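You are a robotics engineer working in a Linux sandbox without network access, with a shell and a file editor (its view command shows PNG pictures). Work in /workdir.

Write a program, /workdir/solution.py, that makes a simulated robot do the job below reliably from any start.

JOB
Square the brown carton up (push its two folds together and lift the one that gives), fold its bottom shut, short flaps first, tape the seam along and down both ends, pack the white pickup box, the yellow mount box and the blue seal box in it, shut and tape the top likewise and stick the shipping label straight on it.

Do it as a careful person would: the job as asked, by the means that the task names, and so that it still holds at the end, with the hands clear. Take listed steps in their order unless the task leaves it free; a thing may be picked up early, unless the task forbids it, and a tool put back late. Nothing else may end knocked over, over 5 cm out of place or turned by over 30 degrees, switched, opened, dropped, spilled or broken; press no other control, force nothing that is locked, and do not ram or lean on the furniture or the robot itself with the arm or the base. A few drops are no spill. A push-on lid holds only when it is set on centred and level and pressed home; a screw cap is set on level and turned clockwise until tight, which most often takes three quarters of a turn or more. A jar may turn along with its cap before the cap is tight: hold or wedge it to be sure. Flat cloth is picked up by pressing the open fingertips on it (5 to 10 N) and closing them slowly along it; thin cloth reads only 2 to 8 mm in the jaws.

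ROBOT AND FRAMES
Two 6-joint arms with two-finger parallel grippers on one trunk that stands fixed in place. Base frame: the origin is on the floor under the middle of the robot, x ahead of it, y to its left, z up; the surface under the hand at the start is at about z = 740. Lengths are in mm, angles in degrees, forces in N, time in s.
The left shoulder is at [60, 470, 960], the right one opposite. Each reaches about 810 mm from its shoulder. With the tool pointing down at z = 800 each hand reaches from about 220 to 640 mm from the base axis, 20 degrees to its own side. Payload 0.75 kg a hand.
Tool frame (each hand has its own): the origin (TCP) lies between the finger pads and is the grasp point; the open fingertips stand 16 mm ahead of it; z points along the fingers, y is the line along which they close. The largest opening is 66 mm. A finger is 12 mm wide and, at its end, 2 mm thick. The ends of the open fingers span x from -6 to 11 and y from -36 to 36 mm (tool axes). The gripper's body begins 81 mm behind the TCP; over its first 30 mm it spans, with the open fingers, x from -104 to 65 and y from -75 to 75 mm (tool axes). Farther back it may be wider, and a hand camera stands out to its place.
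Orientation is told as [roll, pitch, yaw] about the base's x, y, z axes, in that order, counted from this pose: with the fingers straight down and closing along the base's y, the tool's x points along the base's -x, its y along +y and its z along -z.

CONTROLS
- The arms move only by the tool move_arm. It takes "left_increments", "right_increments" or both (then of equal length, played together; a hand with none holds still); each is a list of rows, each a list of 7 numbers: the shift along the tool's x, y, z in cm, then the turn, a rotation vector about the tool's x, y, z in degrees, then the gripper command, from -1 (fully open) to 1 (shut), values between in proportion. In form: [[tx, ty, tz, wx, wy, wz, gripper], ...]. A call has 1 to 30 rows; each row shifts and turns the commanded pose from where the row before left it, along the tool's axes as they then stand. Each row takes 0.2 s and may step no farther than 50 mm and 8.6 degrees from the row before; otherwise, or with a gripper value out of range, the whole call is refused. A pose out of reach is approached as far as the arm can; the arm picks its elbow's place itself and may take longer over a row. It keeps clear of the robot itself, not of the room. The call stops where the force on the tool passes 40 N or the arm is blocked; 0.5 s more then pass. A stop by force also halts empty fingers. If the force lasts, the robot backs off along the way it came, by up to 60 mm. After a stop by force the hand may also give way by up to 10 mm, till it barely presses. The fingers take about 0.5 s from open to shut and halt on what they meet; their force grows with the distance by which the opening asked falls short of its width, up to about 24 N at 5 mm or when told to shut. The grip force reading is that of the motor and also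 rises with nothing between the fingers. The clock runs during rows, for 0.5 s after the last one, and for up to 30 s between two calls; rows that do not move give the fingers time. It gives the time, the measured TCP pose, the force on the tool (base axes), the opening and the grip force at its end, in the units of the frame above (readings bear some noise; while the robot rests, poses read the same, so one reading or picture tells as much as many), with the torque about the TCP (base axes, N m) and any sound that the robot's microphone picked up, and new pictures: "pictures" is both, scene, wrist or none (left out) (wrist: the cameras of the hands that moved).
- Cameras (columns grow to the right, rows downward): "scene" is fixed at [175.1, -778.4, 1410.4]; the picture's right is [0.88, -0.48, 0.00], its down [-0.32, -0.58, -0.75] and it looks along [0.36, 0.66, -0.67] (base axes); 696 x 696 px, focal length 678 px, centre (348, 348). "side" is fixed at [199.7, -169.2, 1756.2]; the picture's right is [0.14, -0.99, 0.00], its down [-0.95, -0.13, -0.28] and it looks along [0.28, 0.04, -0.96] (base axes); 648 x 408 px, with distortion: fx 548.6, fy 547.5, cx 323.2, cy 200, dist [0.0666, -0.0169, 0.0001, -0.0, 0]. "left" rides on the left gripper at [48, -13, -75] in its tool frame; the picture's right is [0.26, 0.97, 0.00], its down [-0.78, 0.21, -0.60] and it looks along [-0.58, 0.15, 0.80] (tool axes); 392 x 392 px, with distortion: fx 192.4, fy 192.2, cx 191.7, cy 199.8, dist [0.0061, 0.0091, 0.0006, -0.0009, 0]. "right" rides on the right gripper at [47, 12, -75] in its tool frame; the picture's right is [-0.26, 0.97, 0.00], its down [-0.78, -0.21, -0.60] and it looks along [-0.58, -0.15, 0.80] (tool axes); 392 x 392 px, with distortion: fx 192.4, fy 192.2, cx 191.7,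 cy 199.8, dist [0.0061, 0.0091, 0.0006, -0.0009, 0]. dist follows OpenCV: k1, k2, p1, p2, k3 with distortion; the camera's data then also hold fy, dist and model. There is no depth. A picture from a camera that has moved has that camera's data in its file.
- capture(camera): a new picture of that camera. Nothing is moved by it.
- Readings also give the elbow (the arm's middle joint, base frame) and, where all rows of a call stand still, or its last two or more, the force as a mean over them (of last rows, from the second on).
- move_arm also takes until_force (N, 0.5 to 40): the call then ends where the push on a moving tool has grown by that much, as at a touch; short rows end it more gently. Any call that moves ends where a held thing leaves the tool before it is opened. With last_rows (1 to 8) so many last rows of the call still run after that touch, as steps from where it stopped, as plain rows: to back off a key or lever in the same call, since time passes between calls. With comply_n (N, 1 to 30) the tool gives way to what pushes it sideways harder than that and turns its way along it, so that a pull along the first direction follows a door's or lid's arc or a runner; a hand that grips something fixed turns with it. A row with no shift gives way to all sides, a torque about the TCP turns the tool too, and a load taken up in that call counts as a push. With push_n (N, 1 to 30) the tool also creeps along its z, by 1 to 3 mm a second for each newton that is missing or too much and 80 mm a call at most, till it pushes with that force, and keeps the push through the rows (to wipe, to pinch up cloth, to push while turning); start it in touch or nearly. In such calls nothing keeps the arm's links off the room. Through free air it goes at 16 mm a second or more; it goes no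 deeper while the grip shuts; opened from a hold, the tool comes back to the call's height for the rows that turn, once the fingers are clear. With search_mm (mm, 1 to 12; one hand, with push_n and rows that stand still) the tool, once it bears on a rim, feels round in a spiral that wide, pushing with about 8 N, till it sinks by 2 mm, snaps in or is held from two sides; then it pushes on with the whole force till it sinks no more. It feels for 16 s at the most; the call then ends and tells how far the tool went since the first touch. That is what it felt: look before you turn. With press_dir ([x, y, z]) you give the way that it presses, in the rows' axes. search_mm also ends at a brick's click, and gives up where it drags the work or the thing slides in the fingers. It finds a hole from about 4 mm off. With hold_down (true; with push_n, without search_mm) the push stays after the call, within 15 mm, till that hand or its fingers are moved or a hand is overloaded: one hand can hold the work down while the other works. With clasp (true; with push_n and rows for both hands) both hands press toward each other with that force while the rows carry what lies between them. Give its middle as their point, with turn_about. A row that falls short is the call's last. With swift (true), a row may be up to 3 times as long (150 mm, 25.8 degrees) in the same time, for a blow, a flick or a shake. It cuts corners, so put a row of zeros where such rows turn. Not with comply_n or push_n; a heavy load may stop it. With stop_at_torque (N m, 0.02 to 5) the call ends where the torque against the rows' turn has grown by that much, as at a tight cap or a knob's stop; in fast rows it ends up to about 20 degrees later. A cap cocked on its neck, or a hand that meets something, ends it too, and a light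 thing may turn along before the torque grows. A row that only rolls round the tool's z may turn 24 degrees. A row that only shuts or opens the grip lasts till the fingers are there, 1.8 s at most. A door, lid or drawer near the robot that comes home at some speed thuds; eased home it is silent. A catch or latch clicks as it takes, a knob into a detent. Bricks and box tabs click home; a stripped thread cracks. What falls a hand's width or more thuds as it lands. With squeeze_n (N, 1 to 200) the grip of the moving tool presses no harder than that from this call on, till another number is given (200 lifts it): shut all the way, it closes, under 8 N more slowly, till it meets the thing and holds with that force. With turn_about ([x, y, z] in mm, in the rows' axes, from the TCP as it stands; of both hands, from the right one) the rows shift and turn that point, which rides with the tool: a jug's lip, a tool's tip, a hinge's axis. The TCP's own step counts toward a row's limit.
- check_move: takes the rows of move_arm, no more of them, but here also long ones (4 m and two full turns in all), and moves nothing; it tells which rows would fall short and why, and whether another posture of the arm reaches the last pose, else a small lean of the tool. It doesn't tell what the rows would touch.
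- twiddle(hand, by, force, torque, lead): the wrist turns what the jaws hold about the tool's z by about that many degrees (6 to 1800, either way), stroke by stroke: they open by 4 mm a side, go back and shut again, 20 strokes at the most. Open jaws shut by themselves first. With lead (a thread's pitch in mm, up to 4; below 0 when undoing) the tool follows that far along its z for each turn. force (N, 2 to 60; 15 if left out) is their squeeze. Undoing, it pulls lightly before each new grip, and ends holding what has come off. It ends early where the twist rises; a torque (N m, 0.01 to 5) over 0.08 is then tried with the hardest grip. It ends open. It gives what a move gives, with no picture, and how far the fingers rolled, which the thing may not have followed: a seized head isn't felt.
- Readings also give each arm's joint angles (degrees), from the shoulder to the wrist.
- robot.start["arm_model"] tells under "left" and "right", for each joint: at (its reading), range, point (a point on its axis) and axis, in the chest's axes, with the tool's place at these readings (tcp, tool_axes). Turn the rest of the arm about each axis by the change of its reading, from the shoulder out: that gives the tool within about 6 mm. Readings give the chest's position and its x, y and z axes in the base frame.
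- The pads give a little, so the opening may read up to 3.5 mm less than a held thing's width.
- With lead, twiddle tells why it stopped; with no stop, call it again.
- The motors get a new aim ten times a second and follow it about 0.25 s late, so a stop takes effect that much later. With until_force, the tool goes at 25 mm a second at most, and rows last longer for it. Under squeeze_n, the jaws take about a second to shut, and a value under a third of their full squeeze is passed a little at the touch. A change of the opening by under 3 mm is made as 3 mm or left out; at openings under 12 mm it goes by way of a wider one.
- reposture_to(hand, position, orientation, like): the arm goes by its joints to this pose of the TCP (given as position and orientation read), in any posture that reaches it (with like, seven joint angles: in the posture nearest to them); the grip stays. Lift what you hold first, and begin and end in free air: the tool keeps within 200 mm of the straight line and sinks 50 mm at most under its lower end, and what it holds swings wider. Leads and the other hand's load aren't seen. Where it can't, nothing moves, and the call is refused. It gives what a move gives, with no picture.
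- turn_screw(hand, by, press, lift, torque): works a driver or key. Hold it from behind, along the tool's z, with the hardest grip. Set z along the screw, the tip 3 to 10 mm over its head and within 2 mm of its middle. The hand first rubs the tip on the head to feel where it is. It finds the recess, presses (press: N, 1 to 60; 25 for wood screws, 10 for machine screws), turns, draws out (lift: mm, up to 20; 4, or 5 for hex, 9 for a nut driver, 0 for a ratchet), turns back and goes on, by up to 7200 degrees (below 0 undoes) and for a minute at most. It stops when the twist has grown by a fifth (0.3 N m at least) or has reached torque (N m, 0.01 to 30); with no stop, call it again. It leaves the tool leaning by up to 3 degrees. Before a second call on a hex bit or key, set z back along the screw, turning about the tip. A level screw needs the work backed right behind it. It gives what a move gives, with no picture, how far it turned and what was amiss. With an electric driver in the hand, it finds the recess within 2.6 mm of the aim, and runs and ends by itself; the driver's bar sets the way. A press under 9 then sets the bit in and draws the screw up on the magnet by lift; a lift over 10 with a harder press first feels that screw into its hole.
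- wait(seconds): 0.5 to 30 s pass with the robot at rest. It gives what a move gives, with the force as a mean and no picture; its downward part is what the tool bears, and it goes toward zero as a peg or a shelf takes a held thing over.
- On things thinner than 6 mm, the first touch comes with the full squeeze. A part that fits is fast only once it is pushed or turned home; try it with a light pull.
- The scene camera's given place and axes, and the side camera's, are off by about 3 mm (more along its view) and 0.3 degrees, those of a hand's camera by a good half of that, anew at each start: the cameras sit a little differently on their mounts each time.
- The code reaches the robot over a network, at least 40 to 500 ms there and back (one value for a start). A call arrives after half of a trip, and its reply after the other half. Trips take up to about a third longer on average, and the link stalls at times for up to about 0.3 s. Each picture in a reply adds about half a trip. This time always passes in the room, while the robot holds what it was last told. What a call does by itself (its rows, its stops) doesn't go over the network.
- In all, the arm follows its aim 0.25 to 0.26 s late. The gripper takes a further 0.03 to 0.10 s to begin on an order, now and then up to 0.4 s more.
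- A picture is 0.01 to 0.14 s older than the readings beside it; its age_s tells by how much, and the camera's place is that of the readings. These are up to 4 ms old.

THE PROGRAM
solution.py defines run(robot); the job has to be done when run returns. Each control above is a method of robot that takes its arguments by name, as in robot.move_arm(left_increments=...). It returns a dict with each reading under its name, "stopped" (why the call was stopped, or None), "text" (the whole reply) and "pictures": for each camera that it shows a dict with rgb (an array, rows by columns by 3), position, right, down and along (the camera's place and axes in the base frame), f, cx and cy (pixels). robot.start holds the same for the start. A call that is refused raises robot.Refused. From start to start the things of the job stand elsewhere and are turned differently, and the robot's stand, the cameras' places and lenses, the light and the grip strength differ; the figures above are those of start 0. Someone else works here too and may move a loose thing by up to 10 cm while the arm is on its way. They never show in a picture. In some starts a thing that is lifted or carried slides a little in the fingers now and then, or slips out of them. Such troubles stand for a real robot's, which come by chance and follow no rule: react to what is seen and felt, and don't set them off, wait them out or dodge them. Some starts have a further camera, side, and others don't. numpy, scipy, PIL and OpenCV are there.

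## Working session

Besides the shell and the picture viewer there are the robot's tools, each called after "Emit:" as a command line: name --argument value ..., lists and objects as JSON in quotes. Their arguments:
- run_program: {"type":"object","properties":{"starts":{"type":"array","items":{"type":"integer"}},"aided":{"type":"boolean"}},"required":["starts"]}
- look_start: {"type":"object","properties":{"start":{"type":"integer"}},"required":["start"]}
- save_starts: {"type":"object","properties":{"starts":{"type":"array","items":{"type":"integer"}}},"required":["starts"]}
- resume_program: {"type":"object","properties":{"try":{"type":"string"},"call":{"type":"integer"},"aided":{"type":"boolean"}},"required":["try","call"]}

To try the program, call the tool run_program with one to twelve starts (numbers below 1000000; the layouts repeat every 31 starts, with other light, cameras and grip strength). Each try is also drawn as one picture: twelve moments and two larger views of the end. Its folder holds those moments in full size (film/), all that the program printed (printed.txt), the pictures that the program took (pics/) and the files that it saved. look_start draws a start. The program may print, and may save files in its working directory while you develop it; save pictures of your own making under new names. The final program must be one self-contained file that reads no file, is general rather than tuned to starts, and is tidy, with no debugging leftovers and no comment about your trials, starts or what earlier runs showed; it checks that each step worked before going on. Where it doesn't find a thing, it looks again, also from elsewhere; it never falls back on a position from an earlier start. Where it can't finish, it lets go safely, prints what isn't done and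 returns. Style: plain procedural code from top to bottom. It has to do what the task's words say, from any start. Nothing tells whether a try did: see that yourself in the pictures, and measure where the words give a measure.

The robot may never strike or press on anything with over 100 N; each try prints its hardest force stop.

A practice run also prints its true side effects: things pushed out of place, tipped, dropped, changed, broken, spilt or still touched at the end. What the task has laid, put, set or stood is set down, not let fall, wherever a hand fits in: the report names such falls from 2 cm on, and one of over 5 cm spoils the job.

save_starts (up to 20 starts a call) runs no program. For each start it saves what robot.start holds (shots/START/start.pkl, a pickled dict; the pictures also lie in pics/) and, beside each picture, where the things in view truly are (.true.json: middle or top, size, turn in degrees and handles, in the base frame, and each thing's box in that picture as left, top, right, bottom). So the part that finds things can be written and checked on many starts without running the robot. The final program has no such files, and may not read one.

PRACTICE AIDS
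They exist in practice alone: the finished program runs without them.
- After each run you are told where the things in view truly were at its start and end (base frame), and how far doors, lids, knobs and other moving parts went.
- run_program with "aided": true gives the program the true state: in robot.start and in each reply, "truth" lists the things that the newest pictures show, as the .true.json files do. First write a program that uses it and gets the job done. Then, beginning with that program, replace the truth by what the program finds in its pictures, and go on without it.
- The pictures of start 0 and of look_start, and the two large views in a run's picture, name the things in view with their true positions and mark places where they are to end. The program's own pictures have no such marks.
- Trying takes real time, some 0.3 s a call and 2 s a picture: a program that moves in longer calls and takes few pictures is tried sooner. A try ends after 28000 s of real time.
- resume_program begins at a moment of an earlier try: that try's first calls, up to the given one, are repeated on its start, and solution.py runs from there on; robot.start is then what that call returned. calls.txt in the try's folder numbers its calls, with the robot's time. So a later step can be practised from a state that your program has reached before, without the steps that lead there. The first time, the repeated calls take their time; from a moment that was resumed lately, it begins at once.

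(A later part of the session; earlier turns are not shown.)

Emit:
run_program --starts '[36,100,101,102,103,104,105,106,107,108,109,110]' --aided true

```text
start 36: the program ran to its end; ended at 316 s after 153 calls; force stops 0; side effects: none; picture: runs/093_start36/film.png
truly, at the start (base frame, mm): white pickup box middle [364.0, -401.0, 757.0], turned 100.0 degrees; brown carton inside top [415.0, -75.0, 818.0], turned -90.0 degrees; yellow mount box middle [383.0, 258.0, 760.0], turned -71.0 degrees; blue seal box middle [341.0, 111.0, 755.0], turned -126.0 degrees; shipping label middle [490.0, -450.0, 815.0], turned -90.0 degrees; brown carton left bottom flap middle [375.0, -40.0, 748.0], turned to 0.0 degrees (shut 90.0, open 0.0); brown carton left wall middle [460.0, -40.0, 748.0], turned to 2.0 degrees (shut 90.0, open 0.0); brown carton front bottom flap middle [371.0, -75.0, 742.0], turned to 0.0 degrees (shut 90.0, open 0.0); brown carton back bottom flap middle [371.0, -225.0, 751.0], turned to 0.0 degrees (shut 90.0, open 0.0); brown carton back wall middle [460.0, -225.0, 751.0], turned to 178.0 degrees (shut 90.0, open 0.0); red tape gun middle [524.0, 231.0, 769.0], turned -80.0 degrees; brown carton left top flap middle [545.0, -40.0, 748.0], turned to 0.0 degrees (shut 90.0, open 0.0); brown carton front top flap middle [549.0, -75.0, 742.0], turned to 0.0 degrees (shut 90.0, open 0.0); brown carton back top flap middle [549.0, -225.0, 751.0], turned to 0.0 degrees (shut 90.0, open 0.0); label feeder middle [516.0, -450.0, 777.0], turned -90.0 degrees
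truly, at the end (base frame, mm): brown carton middle [460.0, -75.0, 742.0], turned -90.0 degrees; white pickup box middle [364.0, -401.0, 757.0], turned 100.0 degrees; brown carton inside top [415.0, -75.0, 818.0], turned -90.0 degrees; yellow mount box middle [383.0, 258.0, 760.0], turned -71.0 degrees; blue seal box middle [341.0, 111.0, 755.0], turned -126.0 degrees; shipping label middle [490.0, -450.0, 815.0], turned -90.0 degrees; brown carton back bottom flap middle [371.0, -225.0, 751.0], turned to 0.0 degrees (shut 90.0, open 0.0); brown carton back wall middle [460.0, -225.0, 751.0], turned to 178.0 degrees (shut 90.0, open 0.0); brown carton front bottom flap middle [371.0, -75.0, 742.0], turned to 0.0 degrees (shut 90.0, open 0.0); brown carton left bottom flap middle [375.0, -40.0, 748.0], turned to 0.0 degrees (shut 90.0, open 0.0); brown carton left wall middle [460.0, -40.0, 748.0], turned to 2.0 degrees (shut 90.0, open 0.0); brown carton back top flap middle [549.0, -225.0, 751.0], turned to 0.0 degrees (shut 90.0, open 0.0); label feeder middle [516.0, -450.0, 777.0], turned -90.0 degrees; brown carton front top flap middle [549.0, -75.0, 742.0], turned to 0.0 degrees (shut 90.0, open 0.0); brown carton left top flap middle [545.0, -40.0, 748.0], turned to 0.0 degrees (shut 90.0, open 0.0)
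truly, parts that move: brown carton left bottom flap turns from 90 (shut) to 0 (open) degrees: 0 at the start, 0 to 0 on the way, 0 at the end; brown carton left wall turns from 90 (shut) to 0 (open) degrees: 2 at the start, 2 to 2 on the way, 2 at the end; brown carton front bottom flap turns from 90 (shut) to 0 (open) degrees: 0 at the start, 0 to 0 on the way, 0 at the end; brown carton back bottom flap turns from 90 (shut) to 0 (open) degrees: 0 at the start, 0 to 0 on the way, 0 at the end; brown carton back wall turns from 90 (shut) to 0 (open) degrees: 178 at the start, 178 to 178 on the way, 178 at the end; brown carton left top flap turns from 90 (shut) to 0 (open) degrees: 0 at the start, 0 to 0 on the way, 0 at the end; brown carton front top flap turns from 90 (shut) to 0 (open) degrees: 0 at the start, 0 to 0 on the way, 0 at the end; brown carton back top flap turns from 90 (shut) to 0 (open) degrees: 0 at the start, 0 to 0 on the way, 0 at the end

start 100: the program ran to its end; ended at 225 s after 99 calls; force stops 0; side effects: none; picture: runs/093_start100/film.png
truly, at the start (base frame, mm): brown carton middle [460.0, 75.0, 742.0], turned -90.0 degrees; white pickup box middle [398.0, -383.0, 757.0], turned 113.0 degrees; brown carton inside top [415.0, 75.0, 818.0], turned -90.0 degrees; yellow mount box middle [371.0, 434.0, 760.0], turned 31.0 degrees; blue seal box middle [345.0, 225.0, 755.0], turned -74.0 degrees; shipping label middle [490.0, -300.0, 815.0], turned -90.0 degrees; red tape gun middle [524.0, 381.0, 769.0], turned -80.0 degrees; brown carton left wall middle [460.0, 110.0, 748.0], turned to 2.0 degrees (shut 90.0, open 0.0); brown carton left bottom flap middle [375.0, 110.0, 748.0], turned to 0.0 degrees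 (shut 90.0, open 0.0); brown carton back bottom flap middle [371.0, -75.0, 751.0], turned to 0.0 degrees (shut 90.0, open 0.0); brown carton left top flap middle [545.0, 110.0, 748.0], turned to 0.0 degrees (shut 90.0, open 0.0); brown carton front bottom flap middle [371.0, 75.0, 742.0], turned to 0.0 degrees (shut 90.0, open 0.0); brown carton back wall middle [460.0, -75.0, 751.0], turned to 178.0 degrees (shut 90.0, open 0.0); brown carton right wall middle [460.0, -110.0, 744.0], turned to 2.0 degrees (shut 90.0, open 0.0); brown carton front top flap middle [549.0, 75.0, 742.0], turned to 0.0 degrees (shut 90.0, open 0.0); brown carton right top flap middle [545.0, -110.0, 744.0], turned to -0.0 degrees (shut 90.0, open 0.0)
truly, at the end (base frame, mm): brown carton middle [460.0, 75.0, 742.0], turned -90.0 degrees; white pickup box middle [398.0, -383.0, 757.0], turned 113.0 degrees; brown carton inside top [415.0, 75.0, 818.0], turned -90.0 degrees; yellow mount box middle [371.0, 434.0, 760.0], turned 31.0 degrees; blue seal box middle [345.0, 225.0, 755.0], turned -74.0 degrees; shipping label middle [490.0, -300.0, 815.0], turned -90.0 degrees; brown carton left bottom flap middle [375.0, 110.0, 748.0], turned to 0.0 degrees (shut 90.0, open 0.0); brown carton front bottom flap middle [371.0, 75.0, 742.0], turned to 0.0 degrees (shut 90.0, open 0.0); brown carton left wall middle [460.0, 110.0, 748.0], turned to 2.0 degrees (shut 90.0, open 0.0); red tape gun middle [524.0, 381.0, 769.0], turned -80.0 degrees; brown carton left top flap middle [545.0, 110.0, 748.0], turned to 0.0 degrees (shut 90.0, open 0.0); brown carton front top flap middle [549.0, 75.0, 742.0], turned to 0.0 degrees (shut 90.0, open 0.0); brown carton back bottom flap middle [371.0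, -75.0, 751.0], turned to 0.0 degrees (shut 90.0, open 0.0); brown carton back wall middle [460.0, -75.0, 751.0], turned to 178.0 degrees (shut 90.0, open 0.0); brown carton right bottom flap middle [375.0, -110.0, 744.0], turned to -0.0 degrees (shut 90.0, open 0.0); brown carton right wall middle [460.0, -110.0, 744.0], turned to 2.0 degrees (shut 90.0, open 0.0)
truly, parts that move: brown carton left wall turns from 90 (shut) to 0 (open) degrees: 2 at the start, 2 to 2 on the way, 2 at the end; brown carton left bottom flap turns from 90 (shut) to 0 (open) degrees: 0 at the start, 0 to 0 on the way, 0 at the end; brown carton back bottom flap turns from 90 (shut) to 0 (open) degrees: 0 at the start, 0 to 0 on the way, 0 at the end; brown carton left top flap turns from 90 (shut) to 0 (open) degrees: 0 at the start, 0 to 0 on the way, 0 at the end; brown carton front bottom flap turns from 90 (shut) to 0 (open) degrees: 0 at the start, 0 to 0 on the way, 0 at the end; brown carton back wall turns from 90 (shut) to 0 (open) degrees: 178 at the start, 178 to 178 on the way, 178 at the end; brown carton right wall turns from 90 (shut) to 0 (open) degrees: 2 at the start, 2 to 2 on the way, 2 at the end; brown carton front top flap turns from 90 (shut) to 0 (open) degrees: 0 at the start, 0 to 0 on the way, 0 at the end

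start 101: the program ran to its end; ended at 195 s after 97 calls; force stops 0; side effects: none; picture: runs/093_start101/film.png
truly, at the start (base frame, mm): brown carton middle [443.0, 37.0, 742.0], turned -80.0 degrees; white pickup box middle [434.0, -318.0, 757.0], turned -114.0 degrees; brown carton inside top [399.0, 29.0, 818.0], turned -80.0 degrees; yellow mount box middle [485.0, 354.0, 760.0], turned -49.0 degrees; blue seal box middle [413.0, 200.0, 755.0], turned -87.0 degrees; shipping label middle [607.0, -313.0, 815.0], turned -113.0 degrees; brown carton left wall middle [437.0, 72.0, 748.0], turned to 2.0 degrees (shut 90.0, open 0.0); brown carton left top flap middle [521.0, 86.0, 748.0], turned to 0.0 degrees (shut 90.0, open 0.0); brown carton left bottom flap middle [354.0, 57.0, 748.0], turned to 0.0 degrees (shut 90.0, open 0.0); red tape gun middle [654.0, 330.0, 769.0], turned -72.0 degrees; brown carton front top flap middle [531.0, 52.0, 742.0], turned to 0.0 degrees (shut 90.0, open 0.0); brown carton back bottom flap middle [381.0, -126.0, 751.0], turned to 0.0 degrees (shut 90.0, open 0.0); brown carton front bottom flap middle [356.0, 22.0, 742.0], turned to 0.0 degrees (shut 90.0, open 0.0); brown carton right bottom flap middle [390.0, -160.0, 744.0], turned to -0.0 degrees (shut 90.0, open 0.0); brown carton back wall middle [468.0, -111.0, 751.0], turned to 178.0 degrees (shut 90.0, open 0.0); brown carton right wall middle [474.0, -146.0, 744.0], turned to 2.0 degrees (shut 90.0, open 0.0)
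truly, at the end (base frame, mm): brown carton middle [443.0, 37.0, 742.0], turned -80.0 degrees; white pickup box middle [434.0, -318.0, 757.0], turned -114.0 degrees; brown carton inside top [399.0, 29.0, 818.0], turned -80.0 degrees; yellow mount box middle [485.0, 354.0, 760.0], turned -49.0 degrees; blue seal box middle [413.0, 200.0, 755.0], turned -87.0 degrees; shipping label middle [607.0, -313.0, 815.0], turned -113.0 degrees; brown carton left wall middle [437.0, 72.0, 748.0], turned to 2.0 degrees (shut 90.0, open 0.0); brown carton left top flap middle [521.0, 86.0, 748.0], turned to 0.0 degrees (shut 90.0, open 0.0); brown carton left bottom flap middle [354.0, 57.0, 748.0], turned to 0.0 degrees (shut 90.0, open 0.0); brown carton front top flap middle [531.0, 52.0, 742.0], turned to 0.0 degrees (shut 90.0, open 0.0); brown carton front bottom flap middle [356.0, 22.0, 742.0], turned to 0.0 degrees (shut 90.0, open 0.0); red tape gun middle [654.0, 330.0, 769.0], turned -72.0 degrees; brown carton back wall middle [468.0, -111.0, 751.0], turned to 178.0 degrees (shut 90.0, open 0.0); brown carton back top flap middle [556.0, -96.0, 751.0], turned to 0.0 degrees (shut 90.0, open 0.0); brown carton back bottom flap middle [381.0, -126.0, 751.0], turned to 0.0 degrees (shut 90.0, open 0.0); brown carton right wall middle [474.0, -146.0, 744.0], turned to 2.0 degrees (shut 90.0, open 0.0)
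truly, parts that move: brown carton left wall turns from 90 (shut) to 0 (open) degrees: 2 at the start, 2 to 2 on the way, 2 at the end; brown carton left top flap turns from 90 (shut) to 0 (open) degrees: 0 at the start, 0 to 0 on the way, 0 at the end; brown carton left bottom flap turns from 90 (shut) to 0 (open) degrees: 0 at the start, 0 to 0 on the way, 0 at the end; brown carton front top flap turns from 90 (shut) to 0 (open) degrees: 0 at the start, 0 to 0 on the way, 0 at the end; brown carton back bottom flap turns from 90 (shut) to 0 (open) degrees: 0 at the start, 0 to 0 on the way, 0 at the end; brown carton front bottom flap turns from 90 (shut) to 0 (open) degrees: 0 at the start, 0 to 0 on the way, 0 at the end; brown carton right bottom flap turns from 90 (shut) to 0 (open) degrees: -0 at the start, -0 to -0 on the way, -0 at the end; brown carton back wall turns from 90 (shut) to 0 (open) degrees: 178 at the start, 178 to 178 on the way, 178 at the end

start 102: the program ran to its end; ended at 184 s after 97 calls; force stops 0; side effects: none; picture: runs/093_start102/film.png
truly, at the start (base frame, mm): brown carton middle [402.0, -2.0, 742.0], turned -88.0 degrees; white pickup box middle [359.0, -340.0, 757.0], turned -74.0 degrees; brown carton inside top [358.0, -3.0, 818.0], turned -88.0 degrees; yellow mount box middle [294.0, 331.0, 760.0], turned 106.0 degrees; blue seal box middle [379.0, 214.0, 755.0], turned -120.0 degrees; shipping label middle [485.0, -380.0, 815.0], turned -99.0 degrees; brown carton left bottom flap middle [316.0, 30.0, 748.0], turned to 0.0 degrees (shut 90.0, open 0.0); brown carton left wall middle [401.0, 34.0, 748.0], turned to 2.0 degrees (shut 90.0, open 0.0); brown carton back bottom flap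 middle [320.0, -155.0, 751.0], turned to 0.0 degrees (shut 90.0, open 0.0); brown carton front bottom flap middle [313.0, -5.0, 742.0], turned to 0.0 degrees (shut 90.0, open 0.0); brown carton back wall middle [408.0, -151.0, 751.0], turned to 178.0 degrees (shut 90.0, open 0.0); brown carton left top flap middle [486.0, 37.0, 748.0], turned to 0.0 degrees (shut 90.0, open 0.0); brown carton front top flap middle [491.0, 2.0, 742.0], turned to 0.0 degrees (shut 90.0, open 0.0); brown carton back top flap middle [497.0, -148.0, 751.0], turned to 0.0 degrees (shut 90.0, open 0.0); red tape gun middle [516.0, 338.0, 769.0], turned -82.0 degrees; label feeder middle [511.0, -384.0, 777.0], turned -99.0 degrees
truly, at the end (base frame, mm): brown carton middle [402.0, -2.0, 742.0], turned -88.0 degrees; white pickup box middle [359.0, -340.0, 757.0], turned -74.0 degrees; brown carton inside top [358.0, -3.0, 818.0], turned -88.0 degrees; yellow mount box middle [294.0, 331.0, 760.0], turned 106.0 degrees; blue seal box middle [379.0, 214.0, 755.0], turned -120.0 degrees; shipping label middle [485.0, -380.0, 815.0], turned -99.0 degrees; red tape gun middle [516.0, 338.0, 769.0], turned -82.0 degrees; brown carton left wall middle [401.0, 34.0, 748.0], turned to 2.0 degrees (shut 90.0, open 0.0); brown carton left bottom flap middle [316.0, 30.0, 748.0], turned to 0.0 degrees (shut 90.0, open 0.0); brown carton left top flap middle [486.0, 37.0, 748.0], turned to 0.0 degrees (shut 90.0, open 0.0); brown carton front bottom flap middle [313.0, -5.0, 742.0], turned to 0.0 degrees (shut 90.0, open 0.0); brown carton front top flap middle [491.0, 2.0, 742.0], turned to 0.0 degrees (shut 90.0, open 0.0); brown carton back wall middle [408.0, -151.0, 751.0], turned to 178.0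 degrees (shut 90.0, open 0.0); leaflet middle [675.0, -55.0, 873.0], turned -94.0 degrees; brown carton back bottom flap middle [320.0, -155.0, 751.0], turned to 0.0 degrees (shut 90.0, open 0.0); brown carton back top flap middle [497.0, -148.0, 751.0], turned to 0.0 degrees (shut 90.0, open 0.0)
truly, parts that move: brown carton left bottom flap turns from 90 (shut) to 0 (open) degrees: 0 at the start, 0 to 0 on the way, 0 at the end; brown carton left wall turns from 90 (shut) to 0 (open) degrees: 2 at the start, 2 to 2 on the way, 2 at the end; brown carton back bottom flap turns from 90 (shut) to 0 (open) degrees: 0 at the start, 0 to 0 on the way, 0 at the end; brown carton front bottom flap turns from 90 (shut) to 0 (open) degrees: 0 at the start, 0 to 0 on the way, 0 at the end; brown carton back wall turns from 90 (shut) to 0 (open) degrees: 178 at the start, 178 to 178 on the way, 178 at the end; brown carton left top flap turns from 90 (shut) to 0 (open) degrees: 0 at the start, 0 to 0 on the way, 0 at the end; brown carton front top flap turns from 90 (shut) to 0 (open) degrees: 0 at the start, 0 to 0 on the way, 0 at the end; brown carton back top flap turns from 90 (shut) to 0 (open) degrees: 0 at the start, 0 to 0 on the way, 0 at the end

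start 103: the program ran to its end; ended at 187 s after 96 calls; force stops 0; side effects: none; picture: runs/093_start103/film.png
truly, at the start (base frame, mm): brown carton middle [388.0, -107.0, 742.0], turned -87.0 degrees; white pickup box middle [309.0, -508.0, 757.0], turned -71.0 degrees; brown carton inside top [344.0, -109.0, 818.0], turned -87.0 degrees; yellow mount box middle [366.0, 218.0, 760.0], turned 34.0 degrees; blue seal box middle [341.0, 96.0, 755.0], turned -35.0 degrees; shipping label middle [568.0, -398.0, 815.0], turned -95.0 degrees; brown carton left bottom flap middle [302.0, -76.0, 748.0], turned to 0.0 degrees (shut 90.0, open 0.0); brown carton left wall middle [387.0, -72.0, 748.0], turned to 2.0 degrees (shut 90.0, open 0.0); brown carton front bottom flap middle [300.0, -111.0, 742.0], turned to 0.0 degrees (shut 90.0, open 0.0); brown carton back wall middle [396.0, -257.0, 751.0], turned to 178.0 degrees (shut 90.0, open 0.0); brown carton back top flap middle [484.0, -252.0, 751.0], turned to 0.0 degrees (shut 90.0, open 0.0); brown carton back bottom flap middle [307.0, -261.0, 751.0], turned to 0.0 degrees (shut 90.0, open 0.0); label feeder middle [594.0, -400.0, 777.0], turned -95.0 degrees; brown carton left top flap middle [471.0, -68.0, 748.0], turned to 0.0 degrees (shut 90.0, open 0.0); brown carton front top flap middle [477.0, -102.0, 742.0], turned to 0.0 degrees (shut 90.0, open 0.0); red tape gun middle [549.0, 229.0, 769.0], turned -78.0 degrees
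truly, at the end (base frame, mm): brown carton middle [388.0, -107.0, 742.0], turned -87.0 degrees; white pickup box middle [309.0, -508.0, 757.0], turned -71.0 degrees; brown carton inside top [344.0, -109.0, 818.0], turned -87.0 degrees; yellow mount box middle [366.0, 218.0, 760.0], turned 34.0 degrees; blue seal box middle [341.0, 96.0, 755.0], turned -35.0 degrees; shipping label middle [568.0, -398.0, 815.0], turned -95.0 degrees; brown carton left wall middle [387.0, -72.0, 748.0], turned to 2.0 degrees (shut 90.0, open 0.0); brown carton left bottom flap middle [302.0, -76.0, 748.0], turned to 0.0 degrees (shut 90.0, open 0.0); brown carton left top flap middle [471.0, -68.0, 748.0], turned to 0.0 degrees (shut 90.0, open 0.0); brown carton front bottom flap middle [300.0, -111.0, 742.0], turned to 0.0 degrees (shut 90.0, open 0.0); red tape gun middle [549.0, 229.0, 769.0], turned -78.0 degrees; brown carton front top flap middle [477.0, -102.0, 742.0], turned to 0.0 degrees (shut 90.0, open 0.0); brown carton back wall middle [396.0, -257.0, 751.0], turned to 178.0 degrees (shut 90.0, open 0.0); brown carton back bottom flap middle [307.0, -261.0, 751.0], turned to 0.0 degrees (shut 90.0, open 0.0); brown carton back top flap middle [484.0, -252.0, 751.0], turned to 0.0 degrees (shut 90.0, open 0.0)
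truly, parts that move: brown carton left bottom flap turns from 90 (shut) to 0 (open) degrees: 0 at the start, 0 to 0 on the way, 0 at the end; brown carton left wall turns from 90 (shut) to 0 (open) degrees: 2 at the start, 2 to 2 on the way, 2 at the end; brown carton front bottom flap turns from 90 (shut) to 0 (open) degrees: 0 at the start, 0 to 0 on the way, 0 at the end; brown carton back wall turns from 90 (shut) to 0 (open) degrees: 178 at the start, 178 to 178 on the way, 178 at the end; brown carton back top flap turns from 90 (shut) to 0 (open) degrees: 0 at the start, 0 to 0 on the way, 0 at the end; brown carton back bottom flap turns from 90 (shut) to 0 (open) degrees: 0 at the start, 0 to 0 on the way, 0 at the end; brown carton left top flap turns from 90 (shut) to 0 (open) degrees: 0 at the start, 0 to 0 on the way, 0 at the end; brown carton front top flap turns from 90 (shut) to 0 (open) degrees: 0 at the start, 0 to 0 on the way, 0 at the end

start 104: the program ran to its end; ended at 181 s after 96 calls; force stops 0; side effects: none; picture: runs/093_start104/film.png
truly, at the start (base frame, mm): brown carton middle [438.0, 26.0, 742.0], turned -88.0 degrees; white pickup box middle [414.0, -323.0, 757.0], turned -148.0 degrees; brown carton inside top [394.0, 25.0, 818.0], turned -88.0 degrees; yellow mount box middle [362.0, 305.0, 760.0], turned 116.0 degrees; blue seal box middle [354.0, 201.0, 755.0], turned -170.0 degrees; shipping label middle [575.0, -299.0, 815.0], turned -72.0 degrees; brown carton back bottom flap middle [354.0, -126.0, 751.0], turned to 0.0 degrees (shut 90.0, open 0.0); brown carton back wall middle [442.0, -123.0, 751.0], turned to 178.0 degrees (shut 90.0, open 0.0); brown carton back top flap middle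 [531.0, -121.0, 751.0], turned to 0.0 degrees (shut 90.0, open 0.0); brown carton left bottom flap middle [353.0, 59.0, 748.0], turned to 0.0 degrees (shut 90.0, open 0.0); brown carton front bottom flap middle [350.0, 24.0, 742.0], turned to 0.0 degrees (shut 90.0, open 0.0); brown carton left wall middle [438.0, 61.0, 748.0], turned to 2.0 degrees (shut 90.0, open 0.0); label feeder middle [600.0, -291.0, 777.0], turned -72.0 degrees; brown carton front top flap middle [527.0, 29.0, 742.0], turned to 0.0 degrees (shut 90.0, open 0.0); brown carton left top flap middle [522.0, 64.0, 748.0], turned to 0.0 degrees (shut 90.0, open 0.0); red tape gun middle [541.0, 344.0, 769.0], turned -75.0 degrees
truly, at the end (base frame, mm): brown carton middle [438.0, 26.0, 742.0], turned -88.0 degrees; white pickup box middle [414.0, -323.0, 757.0], turned -148.0 degrees; brown carton inside top [394.0, 25.0, 818.0], turned -88.0 degrees; yellow mount box middle [362.0, 305.0, 760.0], turned 116.0 degrees; blue seal box middle [354.0, 201.0, 755.0], turned -170.0 degrees; shipping label middle [575.0, -299.0, 815.0], turned -72.0 degrees; brown carton left bottom flap middle [353.0, 59.0, 748.0], turned to 0.0 degrees (shut 90.0, open 0.0); brown carton left wall middle [438.0, 61.0, 748.0], turned to 2.0 degrees (shut 90.0, open 0.0); brown carton front bottom flap middle [350.0, 24.0, 742.0], turned to 0.0 degrees (shut 90.0, open 0.0); brown carton left top flap middle [522.0, 64.0, 748.0], turned to 0.0 degrees (shut 90.0, open 0.0); red tape gun middle [541.0, 344.0, 769.0], turned -75.0 degrees; brown carton front top flap middle [527.0, 29.0, 742.0], turned to 0.0 degrees (shut 90.0, open 0.0); brown carton back bottom flap middle [354.0, -126.0, 751.0], turned to 0.0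 degrees (shut 90.0, open 0.0); brown carton back wall middle [442.0, -123.0, 751.0], turned to 178.0 degrees (shut 90.0, open 0.0); brown carton right bottom flap middle [358.0, -161.0, 744.0], turned to -0.0 degrees (shut 90.0, open 0.0); brown carton back top flap middle [531.0, -121.0, 751.0], turned to 0.0 degrees (shut 90.0, open 0.0)
truly, parts that move: brown carton back bottom flap turns from 90 (shut) to 0 (open) degrees: 0 at the start, 0 to 0 on the way, 0 at the end; brown carton back wall turns from 90 (shut) to 0 (open) degrees: 178 at the start, 178 to 178 on the way, 178 at the end; brown carton back top flap turns from 90 (shut) to 0 (open) degrees: 0 at the start, 0 to 0 on the way, 0 at the end; brown carton left bottom flap turns from 90 (shut) to 0 (open) degrees: 0 at the start, 0 to 0 on the way, 0 at the end; brown carton front bottom flap turns from 90 (shut) to 0 (open) degrees: 0 at the start, 0 to 0 on the way, 0 at the end; brown carton left wall turns from 90 (shut) to 0 (open) degrees: 2 at the start, 2 to 2 on the way, 2 at the end; brown carton front top flap turns from 90 (shut) to 0 (open) degrees: 0 at the start, 0 to 0 on the way, 0 at the end; brown carton left top flap turns from 90 (shut) to 0 (open) degrees: 0 at the start, 0 to 0 on the way, 0 at the end

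start 105: the program ran to its end; ended at 187 s after 97 calls; force stops 0; side effects: none; picture: runs/093_start105/film.png
truly, at the start (base frame, mm): white pickup box middle [289.0, -322.0, 757.0], turned -85.0 degrees; brown carton inside top [375.0, 22.0, 818.0], turned -112.0 degrees; yellow mount box middle [343.0, 438.0, 760.0], turned 130.0 degrees; blue seal box middle [317.0, 235.0, 755.0], turned -102.0 degrees; shipping label middle [571.0, -317.0, 815.0], turned -68.0 degrees; brown carton back top flap middle [443.0, -167.0, 751.0], turned to 0.0 degrees (shut 90.0, open 0.0); brown carton back wall middle [361.0, -134.0, 751.0], turned to 178.0 degrees (shut 90.0, open 0.0); brown carton right wall middle [348.0, -166.0, 744.0], turned to 2.0 degrees (shut 90.0, open 0.0); brown carton right bottom flap middle [269.0, -135.0, 744.0], turned to -0.0 degrees (shut 90.0, open 0.0); brown carton back bottom flap middle [278.0, -101.0, 751.0], turned to 0.0 degrees (shut 90.0, open 0.0); label feeder middle [595.0, -307.0, 777.0], turned -68.0 degrees; brown carton front top flap middle [499.0, -27.0, 742.0], turned to 0.0 degrees (shut 90.0, open 0.0); brown carton left top flap middle [509.0, 7.0, 748.0], turned to 0.0 degrees (shut 90.0, open 0.0); brown carton left wall middle [430.0, 38.0, 748.0], turned to 2.0 degrees (shut 90.0, open 0.0); brown carton left bottom flap middle [351.0, 70.0, 748.0], turned to 0.0 degrees (shut 90.0, open 0.0); brown carton front bottom flap middle [334.0, 39.0, 742.0], turned to 0.0 degrees (shut 90.0, open 0.0)
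truly, at the end (base frame, mm): brown carton middle [417.0, 6.0, 742.0], turned -112.0 degrees; white pickup box middle [289.0, -322.0, 757.0], turned -85.0 degrees; brown carton inside top [375.0, 22.0, 818.0], turned -112.0 degrees; yellow mount box middle [343.0, 438.0, 760.0], turned 130.0 degrees; blue seal box middle [317.0, 235.0, 755.0], turned -102.0 degrees; shipping label middle [571.0, -317.0, 815.0], turned -68.0 degrees; brown carton left bottom flap middle [351.0, 70.0, 748.0], turned to 0.0 degrees (shut 90.0, open 0.0); red tape gun middle [497.0, 347.0, 769.0], turned -84.0 degrees; brown carton front bottom flap middle [334.0, 39.0, 742.0], turned to 0.0 degrees (shut 90.0, open 0.0); brown carton left wall middle [430.0, 38.0, 748.0], turned to 2.0 degrees (shut 90.0, open 0.0); brown carton left top flap middle [509.0, 7.0, 748.0], turned to 0.0 degrees (shut 90.0, open 0.0); brown carton front top flap middle [499.0, -27.0, 742.0], turned to 0.0 degrees (shut 90.0, open 0.0); brown carton back bottom flap middle [278.0, -101.0, 751.0], turned to 0.0 degrees (shut 90.0, open 0.0); brown carton back wall middle [361.0, -134.0, 751.0], turned to 178.0 degrees (shut 90.0, open 0.0); brown carton right bottom flap middle [269.0, -135.0, 744.0], turned to -0.0 degrees (shut 90.0, open 0.0); brown carton right wall middle [348.0, -166.0, 744.0], turned to 2.0 degrees (shut 90.0, open 0.0)
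truly, parts that move: brown carton back top flap turns from 90 (shut) to 0 (open) degrees: 0 at the start, 0 to 0 on the way, 0 at the end; brown carton back wall turns from 90 (shut) to 0 (open) degrees: 178 at the start, 178 to 178 on the way, 178 at the end; brown carton right wall turns from 90 (shut) to 0 (open) degrees: 2 at the start, 2 to 2 on the way, 2 at the end; brown carton right bottom flap turns from 90 (shut) to 0 (open) degrees: -0 at the start, -0 to -0 on the way, -0 at the end; brown carton back bottom flap turns from 90 (shut) to 0 (open) degrees: 0 at the start, 0 to 0 on the way, 0 at the end; brown carton front top flap turns from 90 (shut) to 0 (open) degrees: 0 at the start, 0 to 0 on the way, 0 at the end; brown carton left top flap turns from 90 (shut) to 0 (open) degrees: 0 at the start, 0 to 0 on the way, 0 at the end; brown carton left wall turns from 90 (shut) to 0 (open) degrees: 2 at the start, 2 to 2 on the way, 2 at the end

start 106: the program ran to its end; ended at 177 s after 96 calls; force stops 0; side effects: none; picture: runs/093_start106/film.png
truly, at the start (base frame, mm): brown carton middle [394.0, -102.0, 742.0], turned -60.0 degrees; white pickup box middle [357.0, -459.0, 757.0], turned -115.0 degrees; brown carton inside top [355.0, -124.0, 818.0], turned -60.0 degrees; yellow mount box middle [319.0, 206.0, 760.0], turned -63.0 degrees; blue seal box middle [336.0, 86.0, 755.0], turned -145.0 degrees; shipping label middle [480.0, -476.0, 815.0], turned -60.0 degrees; brown carton back bottom flap middle [391.0, -276.0, 751.0], turned to 0.0 degrees (shut 90.0, open 0.0); brown carton right bottom flap middle [411.0, -305.0, 744.0], turned to -0.0 degrees (shut 90.0, open 0.0); brown carton left wall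 middle [377.0, -71.0, 748.0], turned to 2.0 degrees (shut 90.0, open 0.0); brown carton left bottom flap middle [303.0, -113.0, 748.0], turned to 0.0 degrees (shut 90.0, open 0.0); brown carton back wall middle [468.0, -232.0, 751.0], turned to 178.0 degrees (shut 90.0, open 0.0); brown carton right wall middle [485.0, -263.0, 744.0], turned to 2.0 degrees (shut 90.0, open 0.0); brown carton left top flap middle [450.0, -30.0, 748.0], turned to 0.0 degrees (shut 90.0, open 0.0); brown carton front bottom flap middle [317.0, -146.0, 742.0], turned to 0.0 degrees (shut 90.0, open 0.0); label feeder middle [502.0, -463.0, 777.0], turned -60.0 degrees; brown carton front top flap middle [471.0, -58.0, 742.0], turned to 0.0 degrees (shut 90.0, open 0.0)
truly, at the end (base frame, mm): brown carton middle [394.0, -102.0, 742.0], turned -60.0 degrees; white pickup box middle [357.0, -459.0, 757.0], turned -115.0 degrees; brown carton inside top [355.0, -124.0, 818.0], turned -60.0 degrees; yellow mount box middle [319.0, 206.0, 760.0], turned -63.0 degrees; blue seal box middle [336.0, 86.0, 755.0], turned -145.0 degrees; shipping label middle [480.0, -476.0, 815.0], turned -60.0 degrees; brown carton left top flap middle [450.0, -30.0, 748.0], turned to 0.0 degrees (shut 90.0, open 0.0); brown carton left wall middle [377.0, -71.0, 748.0], turned to 2.0 degrees (shut 90.0, open 0.0); red tape gun middle [485.0, 249.0, 769.0], turned -103.0 degrees; brown carton front top flap middle [471.0, -58.0, 742.0], turned to 0.0 degrees (shut 90.0, open 0.0); brown carton left bottom flap middle [303.0, -113.0, 748.0], turned to 0.0 degrees (shut 90.0, open 0.0); brown carton front bottom flap middle [317.0, -146.0, 742.0], turned to 0.0 degrees (shut 90.0, open 0.0); brown carton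 back top flap middle [545.0, -188.0, 751.0], turned to 0.0 degrees (shut 90.0, open 0.0); brown carton back wall middle [468.0, -232.0, 751.0], turned to 178.0 degrees (shut 90.0, open 0.0); brown carton back bottom flap middle [391.0, -276.0, 751.0], turned to 0.0 degrees (shut 90.0, open 0.0); brown carton right wall middle [485.0, -263.0, 744.0], turned to 2.0 degrees (shut 90.0, open 0.0)
truly, parts that move: brown carton back bottom flap turns from 90 (shut) to 0 (open) degrees: 0 at the start, 0 to 0 on the way, 0 at the end; brown carton right bottom flap turns from 90 (shut) to 0 (open) degrees: -0 at the start, -0 to -0 on the way, -0 at the end; brown carton left wall turns from 90 (shut) to 0 (open) degrees: 2 at the start, 2 to 2 on the way, 2 at the end; brown carton left bottom flap turns from 90 (shut) to 0 (open) degrees: 0 at the start, 0 to 0 on the way, 0 at the end; brown carton back wall turns from 90 (shut) to 0 (open) degrees: 178 at the start, 178 to 178 on the way, 178 at the end; brown carton right wall turns from 90 (shut) to 0 (open) degrees: 2 at the start, 2 to 2 on the way, 2 at the end; brown carton left top flap turns from 90 (shut) to 0 (open) degrees: 0 at the start, 0 to 0 on the way, 0 at the end; brown carton front bottom flap turns from 90 (shut) to 0 (open) degrees: 0 at the start, 0 to 0 on the way, 0 at the end

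start 107: the program ran to its end; ended at 222 s after 97 calls; force stops 0; side effects: none; picture: runs/093_start107/film.png
truly, at the start (base frame, mm): brown carton middle [404.0, -140.0, 742.0], turned -81.0 degrees; white pickup box middle [308.0, -471.0, 757.0], turned 161.0 degrees; brown carton inside top [360.0, -147.0, 818.0], turned -81.0 degrees; yellow mount box middle [356.0, 218.0, 760.0], turned 136.0 degrees; blue seal box middle [317.0, 65.0, 755.0], turned 16.0 degrees; shipping label middle [482.0, -496.0, 815.0], turned -120.0 degrees; brown carton right bottom flap middle [349.0, -336.0, 744.0], turned to -0.0 degrees (shut 90.0, open 0.0); brown carton back bottom flap middle [339.0, -302.0, 751.0], turned to 0.0 degrees (shut 90.0, open 0.0); brown carton right wall middle [433.0, -323.0, 744.0], turned to 2.0 degrees (shut 90.0, open 0.0); brown carton back wall middle [427.0, -288.0, 751.0], turned to 178.0 degrees (shut 90.0, open 0.0); label feeder middle [504.0, -509.0, 777.0], turned -120.0 degrees; brown carton back top flap middle [515.0, -274.0, 751.0], turned to 0.0 degrees (shut 90.0, open 0.0); brown carton left bottom flap middle [314.0, -118.0, 748.0], turned to 0.0 degrees (shut 90.0, open 0.0); brown carton left wall middle [398.0, -105.0, 748.0], turned to 2.0 degrees (shut 90.0, open 0.0); brown carton front bottom flap middle [316.0, -154.0, 742.0], turned to 0.0 degrees (shut 90.0, open 0.0); brown carton left top flap middle [482.0, -92.0, 748.0], turned to 0.0 degrees (shut 90.0, open 0.0)
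truly, at the end (base frame, mm): brown carton middle [404.0, -140.0, 742.0], turned -81.0 degrees; white pickup box middle [308.0, -471.0, 757.0], turned 161.0 degrees; brown carton inside top [360.0, -147.0, 818.0], turned -81.0 degrees; yellow mount box middle [356.0, 218.0, 760.0], turned 136.0 degrees; blue seal box middle [317.0, 65.0, 755.0], turned 16.0 degrees; shipping label middle [482.0, -496.0, 815.0], turned -120.0 degrees; brown carton left bottom flap middle [314.0, -118.0, 748.0], turned to 0.0 degrees (shut 90.0, open 0.0); brown carton left wall middle [398.0, -105.0, 748.0], turned to 2.0 degrees (shut 90.0, open 0.0); red tape gun middle [503.0, 197.0, 769.0], turned -82.0 degrees; brown carton front bottom flap middle [316.0, -154.0, 742.0], turned to 0.0 degrees (shut 90.0, open 0.0); brown carton left top flap middle [482.0, -92.0, 748.0], turned to 0.0 degrees (shut 90.0, open 0.0); brown carton front top flap middle [492.0, -126.0, 742.0], turned to 0.0 degrees (shut 90.0, open 0.0); brown carton back bottom flap middle [339.0, -302.0, 751.0], turned to 0.0 degrees (shut 90.0, open 0.0); brown carton back wall middle [427.0, -288.0, 751.0], turned to 178.0 degrees (shut 90.0, open 0.0); brown carton back top flap middle [515.0, -274.0, 751.0], turned to 0.0 degrees (shut 90.0, open 0.0); brown carton right bottom flap middle [349.0, -336.0, 744.0], turned to -0.0 degrees (shut 90.0, open 0.0)
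truly, parts that move: brown carton right bottom flap turns from 90 (shut) to 0 (open) degrees: -0 at the start, -0 to -0 on the way, -0 at the end; brown carton back bottom flap turns from 90 (shut) to 0 (open) degrees: 0 at the start, 0 to 0 on the way, 0 at the end; brown carton right wall turns from 90 (shut) to 0 (open) degrees: 2 at the start, 2 to 2 on the way, 2 at the end; brown carton back wall turns from 90 (shut) to 0 (open) degrees: 178 at the start, 178 to 178 on the way, 178 at the end; brown carton back top flap turns from 90 (shut) to 0 (open) degrees: 0 at the start, 0 to 0 on the way, 0 at the end; brown carton left bottom flap turns from 90 (shut) to 0 (open) degrees: 0 at the start, 0 to 0 on the way, 0 at the end; brown carton left wall turns from 90 (shut) to 0 (open) degrees: 2 at the start, 2 to 2 on the way, 2 at the end; brown carton front bottom flap turns from 90 (shut) to 0 (open) degrees: 0 at the start, 0 to 0 on the way, 0 at the end

start 108: the program ran to its end; ended at 188 s after 96 calls; force stops 0; side effects: none; picture: runs/093_start108/film.png
truly, at the start (base frame, mm): white pickup box middle [278.0, -506.0, 757.0], turned -69.0 degrees; brown carton inside top [258.0, -63.0, 818.0], turned -95.0 degrees; yellow mount box middle [242.0, 258.0, 760.0], turned 99.0 degrees; blue seal box middle [313.0, 110.0, 755.0], turned -77.0 degrees; shipping label middle [395.0, -454.0, 815.0], turned -75.0 degrees; brown carton left wall middle [306.0, -32.0, 748.0], turned to 2.0 degrees (shut 90.0, open 0.0); brown carton left bottom flap middle [221.0, -24.0, 748.0], turned to 0.0 degrees (shut 90.0, open 0.0); brown carton left top flap middle [390.0, -40.0, 748.0], turned to 0.0 degrees (shut 90.0, open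 0.0); brown carton front bottom flap middle [214.0, -58.0, 742.0], turned to 0.0 degrees (shut 90.0, open 0.0); brown carton front top flap middle [391.0, -75.0, 742.0], turned to 0.0 degrees (shut 90.0, open 0.0); label feeder middle [420.0, -447.0, 777.0], turned -75.0 degrees; brown carton back wall middle [288.0, -216.0, 751.0], turned to 178.0 degrees (shut 90.0, open 0.0); brown carton back bottom flap middle [200.0, -208.0, 751.0], turned to 0.0 degrees (shut 90.0, open 0.0); brown carton back top flap middle [377.0, -225.0, 751.0], turned to 0.0 degrees (shut 90.0, open 0.0); brown carton right top flap middle [369.0, -259.0, 744.0], turned to -0.0 degrees (shut 90.0, open 0.0); leaflet middle [646.0, -59.0, 873.0], turned -88.0 degrees
truly, at the end (base frame, mm): brown carton middle [302.0, -67.0, 742.0], turned -95.0 degrees; white pickup box middle [278.0, -506.0, 757.0], turned -69.0 degrees; brown carton inside top [258.0, -63.0, 818.0], turned -95.0 degrees; yellow mount box middle [242.0, 258.0, 760.0], turned 99.0 degrees; blue seal box middle [313.0, 110.0, 755.0], turned -77.0 degrees; shipping label middle [395.0, -454.0, 815.0], turned -75.0 degrees; brown carton left wall middle [306.0, -32.0, 748.0], turned to 2.0 degrees (shut 90.0, open 0.0); brown carton left bottom flap middle [221.0, -24.0, 748.0], turned to 0.0 degrees (shut 90.0, open 0.0); brown carton left top flap middle [390.0, -40.0, 748.0], turned to 0.0 degrees (shut 90.0, open 0.0); brown carton front bottom flap middle [214.0, -58.0, 742.0], turned to 0.0 degrees (shut 90.0, open 0.0); brown carton front top flap middle [391.0, -75.0, 742.0], turned to 0.0 degrees (shut 90.0, open 0.0); red tape gun middle [417.0, 323.0, 769.0], turned -74.0 degrees; brown carton back wall middle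 [288.0, -216.0, 751.0], turned to 178.0 degrees (shut 90.0, open 0.0); brown carton back bottom flap middle [200.0, -208.0, 751.0], turned to 0.0 degrees (shut 90.0, open 0.0); brown carton back top flap middle [377.0, -225.0, 751.0], turned to 0.0 degrees (shut 90.0, open 0.0); leaflet middle [646.0, -59.0, 873.0], turned -88.0 degrees
truly, parts that move: brown carton left wall turns from 90 (shut) to 0 (open) degrees: 2 at the start, 2 to 2 on the way, 2 at the end; brown carton left bottom flap turns from 90 (shut) to 0 (open) degrees: 0 at the start, 0 to 0 on the way, 0 at the end; brown carton left top flap turns from 90 (shut) to 0 (open) degrees: 0 at the start, 0 to 0 on the way, 0 at the end; brown carton front bottom flap turns from 90 (shut) to 0 (open) degrees: 0 at the start, 0 to 0 on the way, 0 at the end; brown carton front top flap turns from 90 (shut) to 0 (open) degrees: 0 at the start, 0 to 0 on the way, 0 at the end; brown carton back wall turns from 90 (shut) to 0 (open) degrees: 178 at the start, 178 to 178 on the way, 178 at the end; brown carton back bottom flap turns from 90 (shut) to 0 (open) degrees: 0 at the start, 0 to 0 on the way, 0 at the end; brown carton back top flap turns from 90 (shut) to 0 (open) degrees: 0 at the start, 0 to 0 on the way, 0 at the end

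start 109: the program ran to its end; ended at 185 s after 97 calls; force stops 0; side effects: none; picture: runs/093_start109/film.png
truly, at the start (base frame, mm): brown carton middle [485.0, -73.0, 742.0], turned -78.0 degrees; white pickup box middle [391.0, -503.0, 757.0], turned -72.0 degrees; brown carton inside top [441.0, -83.0, 818.0], turned -78.0 degrees; yellow mount box middle [398.0, 241.0, 760.0], turned -95.0 degrees; blue seal box middle [364.0, 99.0, 755.0], turned -164.0 degrees; shipping label middle [599.0, -443.0, 815.0], turned -75.0 degrees; brown carton back bottom flap middle [430.0, -238.0, 751.0], turned to 0.0 degrees (shut 90.0, open 0.0); brown carton right bottom flap middle [441.0, -272.0, 744.0], turned to -0.0 degrees (shut 90.0, open 0.0); brown carton back wall middle [517.0, -220.0, 751.0], turned to 178.0 degrees (shut 90.0, open 0.0); brown carton right wall middle [524.0, -254.0, 744.0], turned to 2.0 degrees (shut 90.0, open 0.0); brown carton left bottom flap middle [394.0, -57.0, 748.0], turned to 0.0 degrees (shut 90.0, open 0.0); brown carton front bottom flap middle [398.0, -92.0, 742.0], turned to 0.0 degrees (shut 90.0, open 0.0); brown carton left wall middle [477.0, -39.0, 748.0], turned to 2.0 degrees (shut 90.0, open 0.0); brown carton back top flap middle [603.0, -201.0, 751.0], turned to 0.0 degrees (shut 90.0, open 0.0); brown carton right top flap middle [607.0, -236.0, 744.0], turned to -0.0 degrees (shut 90.0, open 0.0); brown carton left top flap middle [560.0, -21.0, 748.0], turned to 0.0 degrees (shut 90.0, open 0.0)
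truly, at the end (base frame, mm): brown carton middle [485.0, -73.0, 742.0], turned -78.0 degrees; white pickup box middle [391.0, -503.0, 757.0], turned -72.0 degrees; brown carton inside top [441.0, -83.0, 818.0], turned -78.0 degrees; yellow mount box middle [398.0, 241.0, 760.0], turned -95.0 degrees; blue seal box middle [364.0, 99.0, 755.0], turned -164.0 degrees; shipping label middle [599.0, -443.0, 815.0], turned -75.0 degrees; brown carton left bottom flap middle [394.0, -57.0, 748.0], turned to 0.0 degrees (shut 90.0, open 0.0); brown carton left wall middle [477.0, -39.0, 748.0], turned to 2.0 degrees (shut 90.0, open 0.0); brown carton front bottom flap middle [398.0, -92.0, 742.0], turned to 0.0 degrees (shut 90.0, open 0.0); red tape gun middle [556.0, 228.0, 769.0], turned -85.0 degrees; brown carton left top flap middle [560.0, -21.0, 748.0], turned to 0.0 degrees (shut 90.0, open 0.0); brown carton front top flap middle [571.0, -54.0, 742.0], turned to 0.0 degrees (shut 90.0, open 0.0); brown carton back bottom flap middle [430.0, -238.0, 751.0], turned to 0.0 degrees (shut 90.0, open 0.0); brown carton back wall middle [517.0, -220.0, 751.0], turned to 178.0 degrees (shut 90.0, open 0.0); brown carton right bottom flap middle [441.0, -272.0, 744.0], turned to -0.0 degrees (shut 90.0, open 0.0); brown carton back top flap middle [603.0, -201.0, 751.0], turned to 0.0 degrees (shut 90.0, open 0.0)
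truly, parts that move: brown carton back bottom flap turns from 90 (shut) to 0 (open) degrees: 0 at the start, 0 to 0 on the way, 0 at the end; brown carton right bottom flap turns from 90 (shut) to 0 (open) degrees: -0 at the start, -0 to -0 on the way, -0 at the end; brown carton back wall turns from 90 (shut) to 0 (open) degrees: 178 at the start, 178 to 178 on the way, 178 at the end; brown carton right wall turns from 90 (shut) to 0 (open) degrees: 2 at the start, 2 to 2 on the way, 2 at the end; brown carton left bottom flap turns from 90 (shut) to 0 (open) degrees: 0 at the start, 0 to 0 on the way, 0 at the end; brown carton front bottom flap turns from 90 (shut) to 0 (open) degrees: 0 at the start, 0 to 0 on the way, 0 at the end; brown carton left wall turns from 90 (shut) to 0 (open) degrees: 2 at the start, 2 to 2 on the way, 2 at the end; brown carton back top flap turns from 90 (shut) to 0 (open) degrees: 0 at the start, 0 to 0 on the way, 0 at the end

start 110: the program ran to its end; ended at 168 s after 97 calls; force stops 0; side effects: none; picture: runs/093_start110/film.png
truly, at the start (base frame, mm): brown carton middle [421.0, -64.0, 742.0], turned -65.0 degrees; white pickup box middle [322.0, -371.0, 757.0], turned -96.0 degrees; brown carton inside top [381.0, -83.0, 818.0], turned -65.0 degrees; yellow mount box middle [380.0, 226.0, 760.0], turned -127.0 degrees; blue seal box middle [306.0, 120.0, 755.0], turned -23.0 degrees; shipping label middle [552.0, -402.0, 815.0], turned -125.0 degrees; brown carton back bottom flap middle [405.0, -238.0, 751.0], turned to 0.0 degrees (shut 90.0, open 0.0); brown carton left bottom flap middle [329.0, -69.0, 748.0], turned to 0.0 degrees (shut 90.0, open 0.0); brown carton left wall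 middle [406.0, -32.0, 748.0], turned to 2.0 degrees (shut 90.0, open 0.0); brown carton front bottom flap middle [341.0, -102.0, 742.0], turned to 0.0 degrees (shut 90.0, open 0.0); brown carton back wall middle [485.0, -200.0, 751.0], turned to 178.0 degrees (shut 90.0, open 0.0); brown carton left top flap middle [483.0, 4.0, 748.0], turned to 0.0 degrees (shut 90.0, open 0.0); brown carton front top flap middle [501.0, -26.0, 742.0], turned to 0.0 degrees (shut 90.0, open 0.0); label feeder middle [574.0, -417.0, 777.0], turned -125.0 degrees; brown carton back top flap middle [565.0, -162.0, 751.0], turned to 0.0 degrees (shut 90.0, open 0.0); red tape gun middle [544.0, 280.0, 769.0], turned -86.0 degrees
truly, at the end (base frame, mm): brown carton middle [421.0, -64.0, 742.0], turned -65.0 degrees; white pickup box middle [322.0, -371.0, 757.0], turned -96.0 degrees; brown carton inside top [381.0, -83.0, 818.0], turned -65.0 degrees; yellow mount box middle [380.0, 226.0, 760.0], turned -127.0 degrees; blue seal box middle [306.0, 120.0, 755.0], turned -23.0 degrees; shipping label middle [552.0, -402.0, 815.0], turned -125.0 degrees; brown carton left wall middle [406.0, -32.0, 748.0], turned to 2.0 degrees (shut 90.0, open 0.0); brown carton left bottom flap middle [329.0, -69.0, 748.0], turned to 0.0 degrees (shut 90.0, open 0.0); brown carton left top flap middle [483.0, 4.0, 748.0], turned to 0.0 degrees (shut 90.0, open 0.0); brown carton front bottom flap middle [341.0, -102.0, 742.0], turned to 0.0 degrees (shut 90.0, open 0.0); brown carton front top flap middle [501.0, -26.0, 742.0], turned to 0.0 degrees (shut 90.0, open 0.0); red tape gun middle [544.0, 280.0, 769.0], turned -86.0 degrees; brown carton back wall middle [485.0, -200.0, 751.0], turned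 to 178.0 degrees (shut 90.0, open 0.0); brown carton back bottom flap middle [405.0, -238.0, 751.0], turned to 0.0 degrees (shut 90.0, open 0.0); brown carton back top flap middle [565.0, -162.0, 751.0], turned to 0.0 degrees (shut 90.0, open 0.0)
truly, parts that move: brown carton back bottom flap turns from 90 (shut) to 0 (open) degrees: 0 at the start, 0 to 0 on the way, 0 at the end; brown carton left bottom flap turns from 90 (shut) to 0 (open) degrees: 0 at the start, 0 to 0 on the way, 0 at the end; brown carton left wall turns from 90 (shut) to 0 (open) degrees: 2 at the start, 2 to 2 on the way, 2 at the end; brown carton front bottom flap turns from 90 (shut) to 0 (open) degrees: 0 at the start, 0 to 0 on the way, 0 at the end; brown carton back wall turns from 90 (shut) to 0 (open) degrees: 178 at the start, 178 to 178 on the way, 178 at the end; brown carton left top flap turns from 90 (shut) to 0 (open) degrees: 0 at the start, 0 to 0 on the way, 0 at the end; brown carton front top flap turns from 90 (shut) to 0 (open) degrees: 0 at the start, 0 to 0 on the way, 0 at the end; brown carton back top flap turns from 90 (shut) to 0 (open) degrees: 0 at the start, 0 to 0 on the way, 0 at the end
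```

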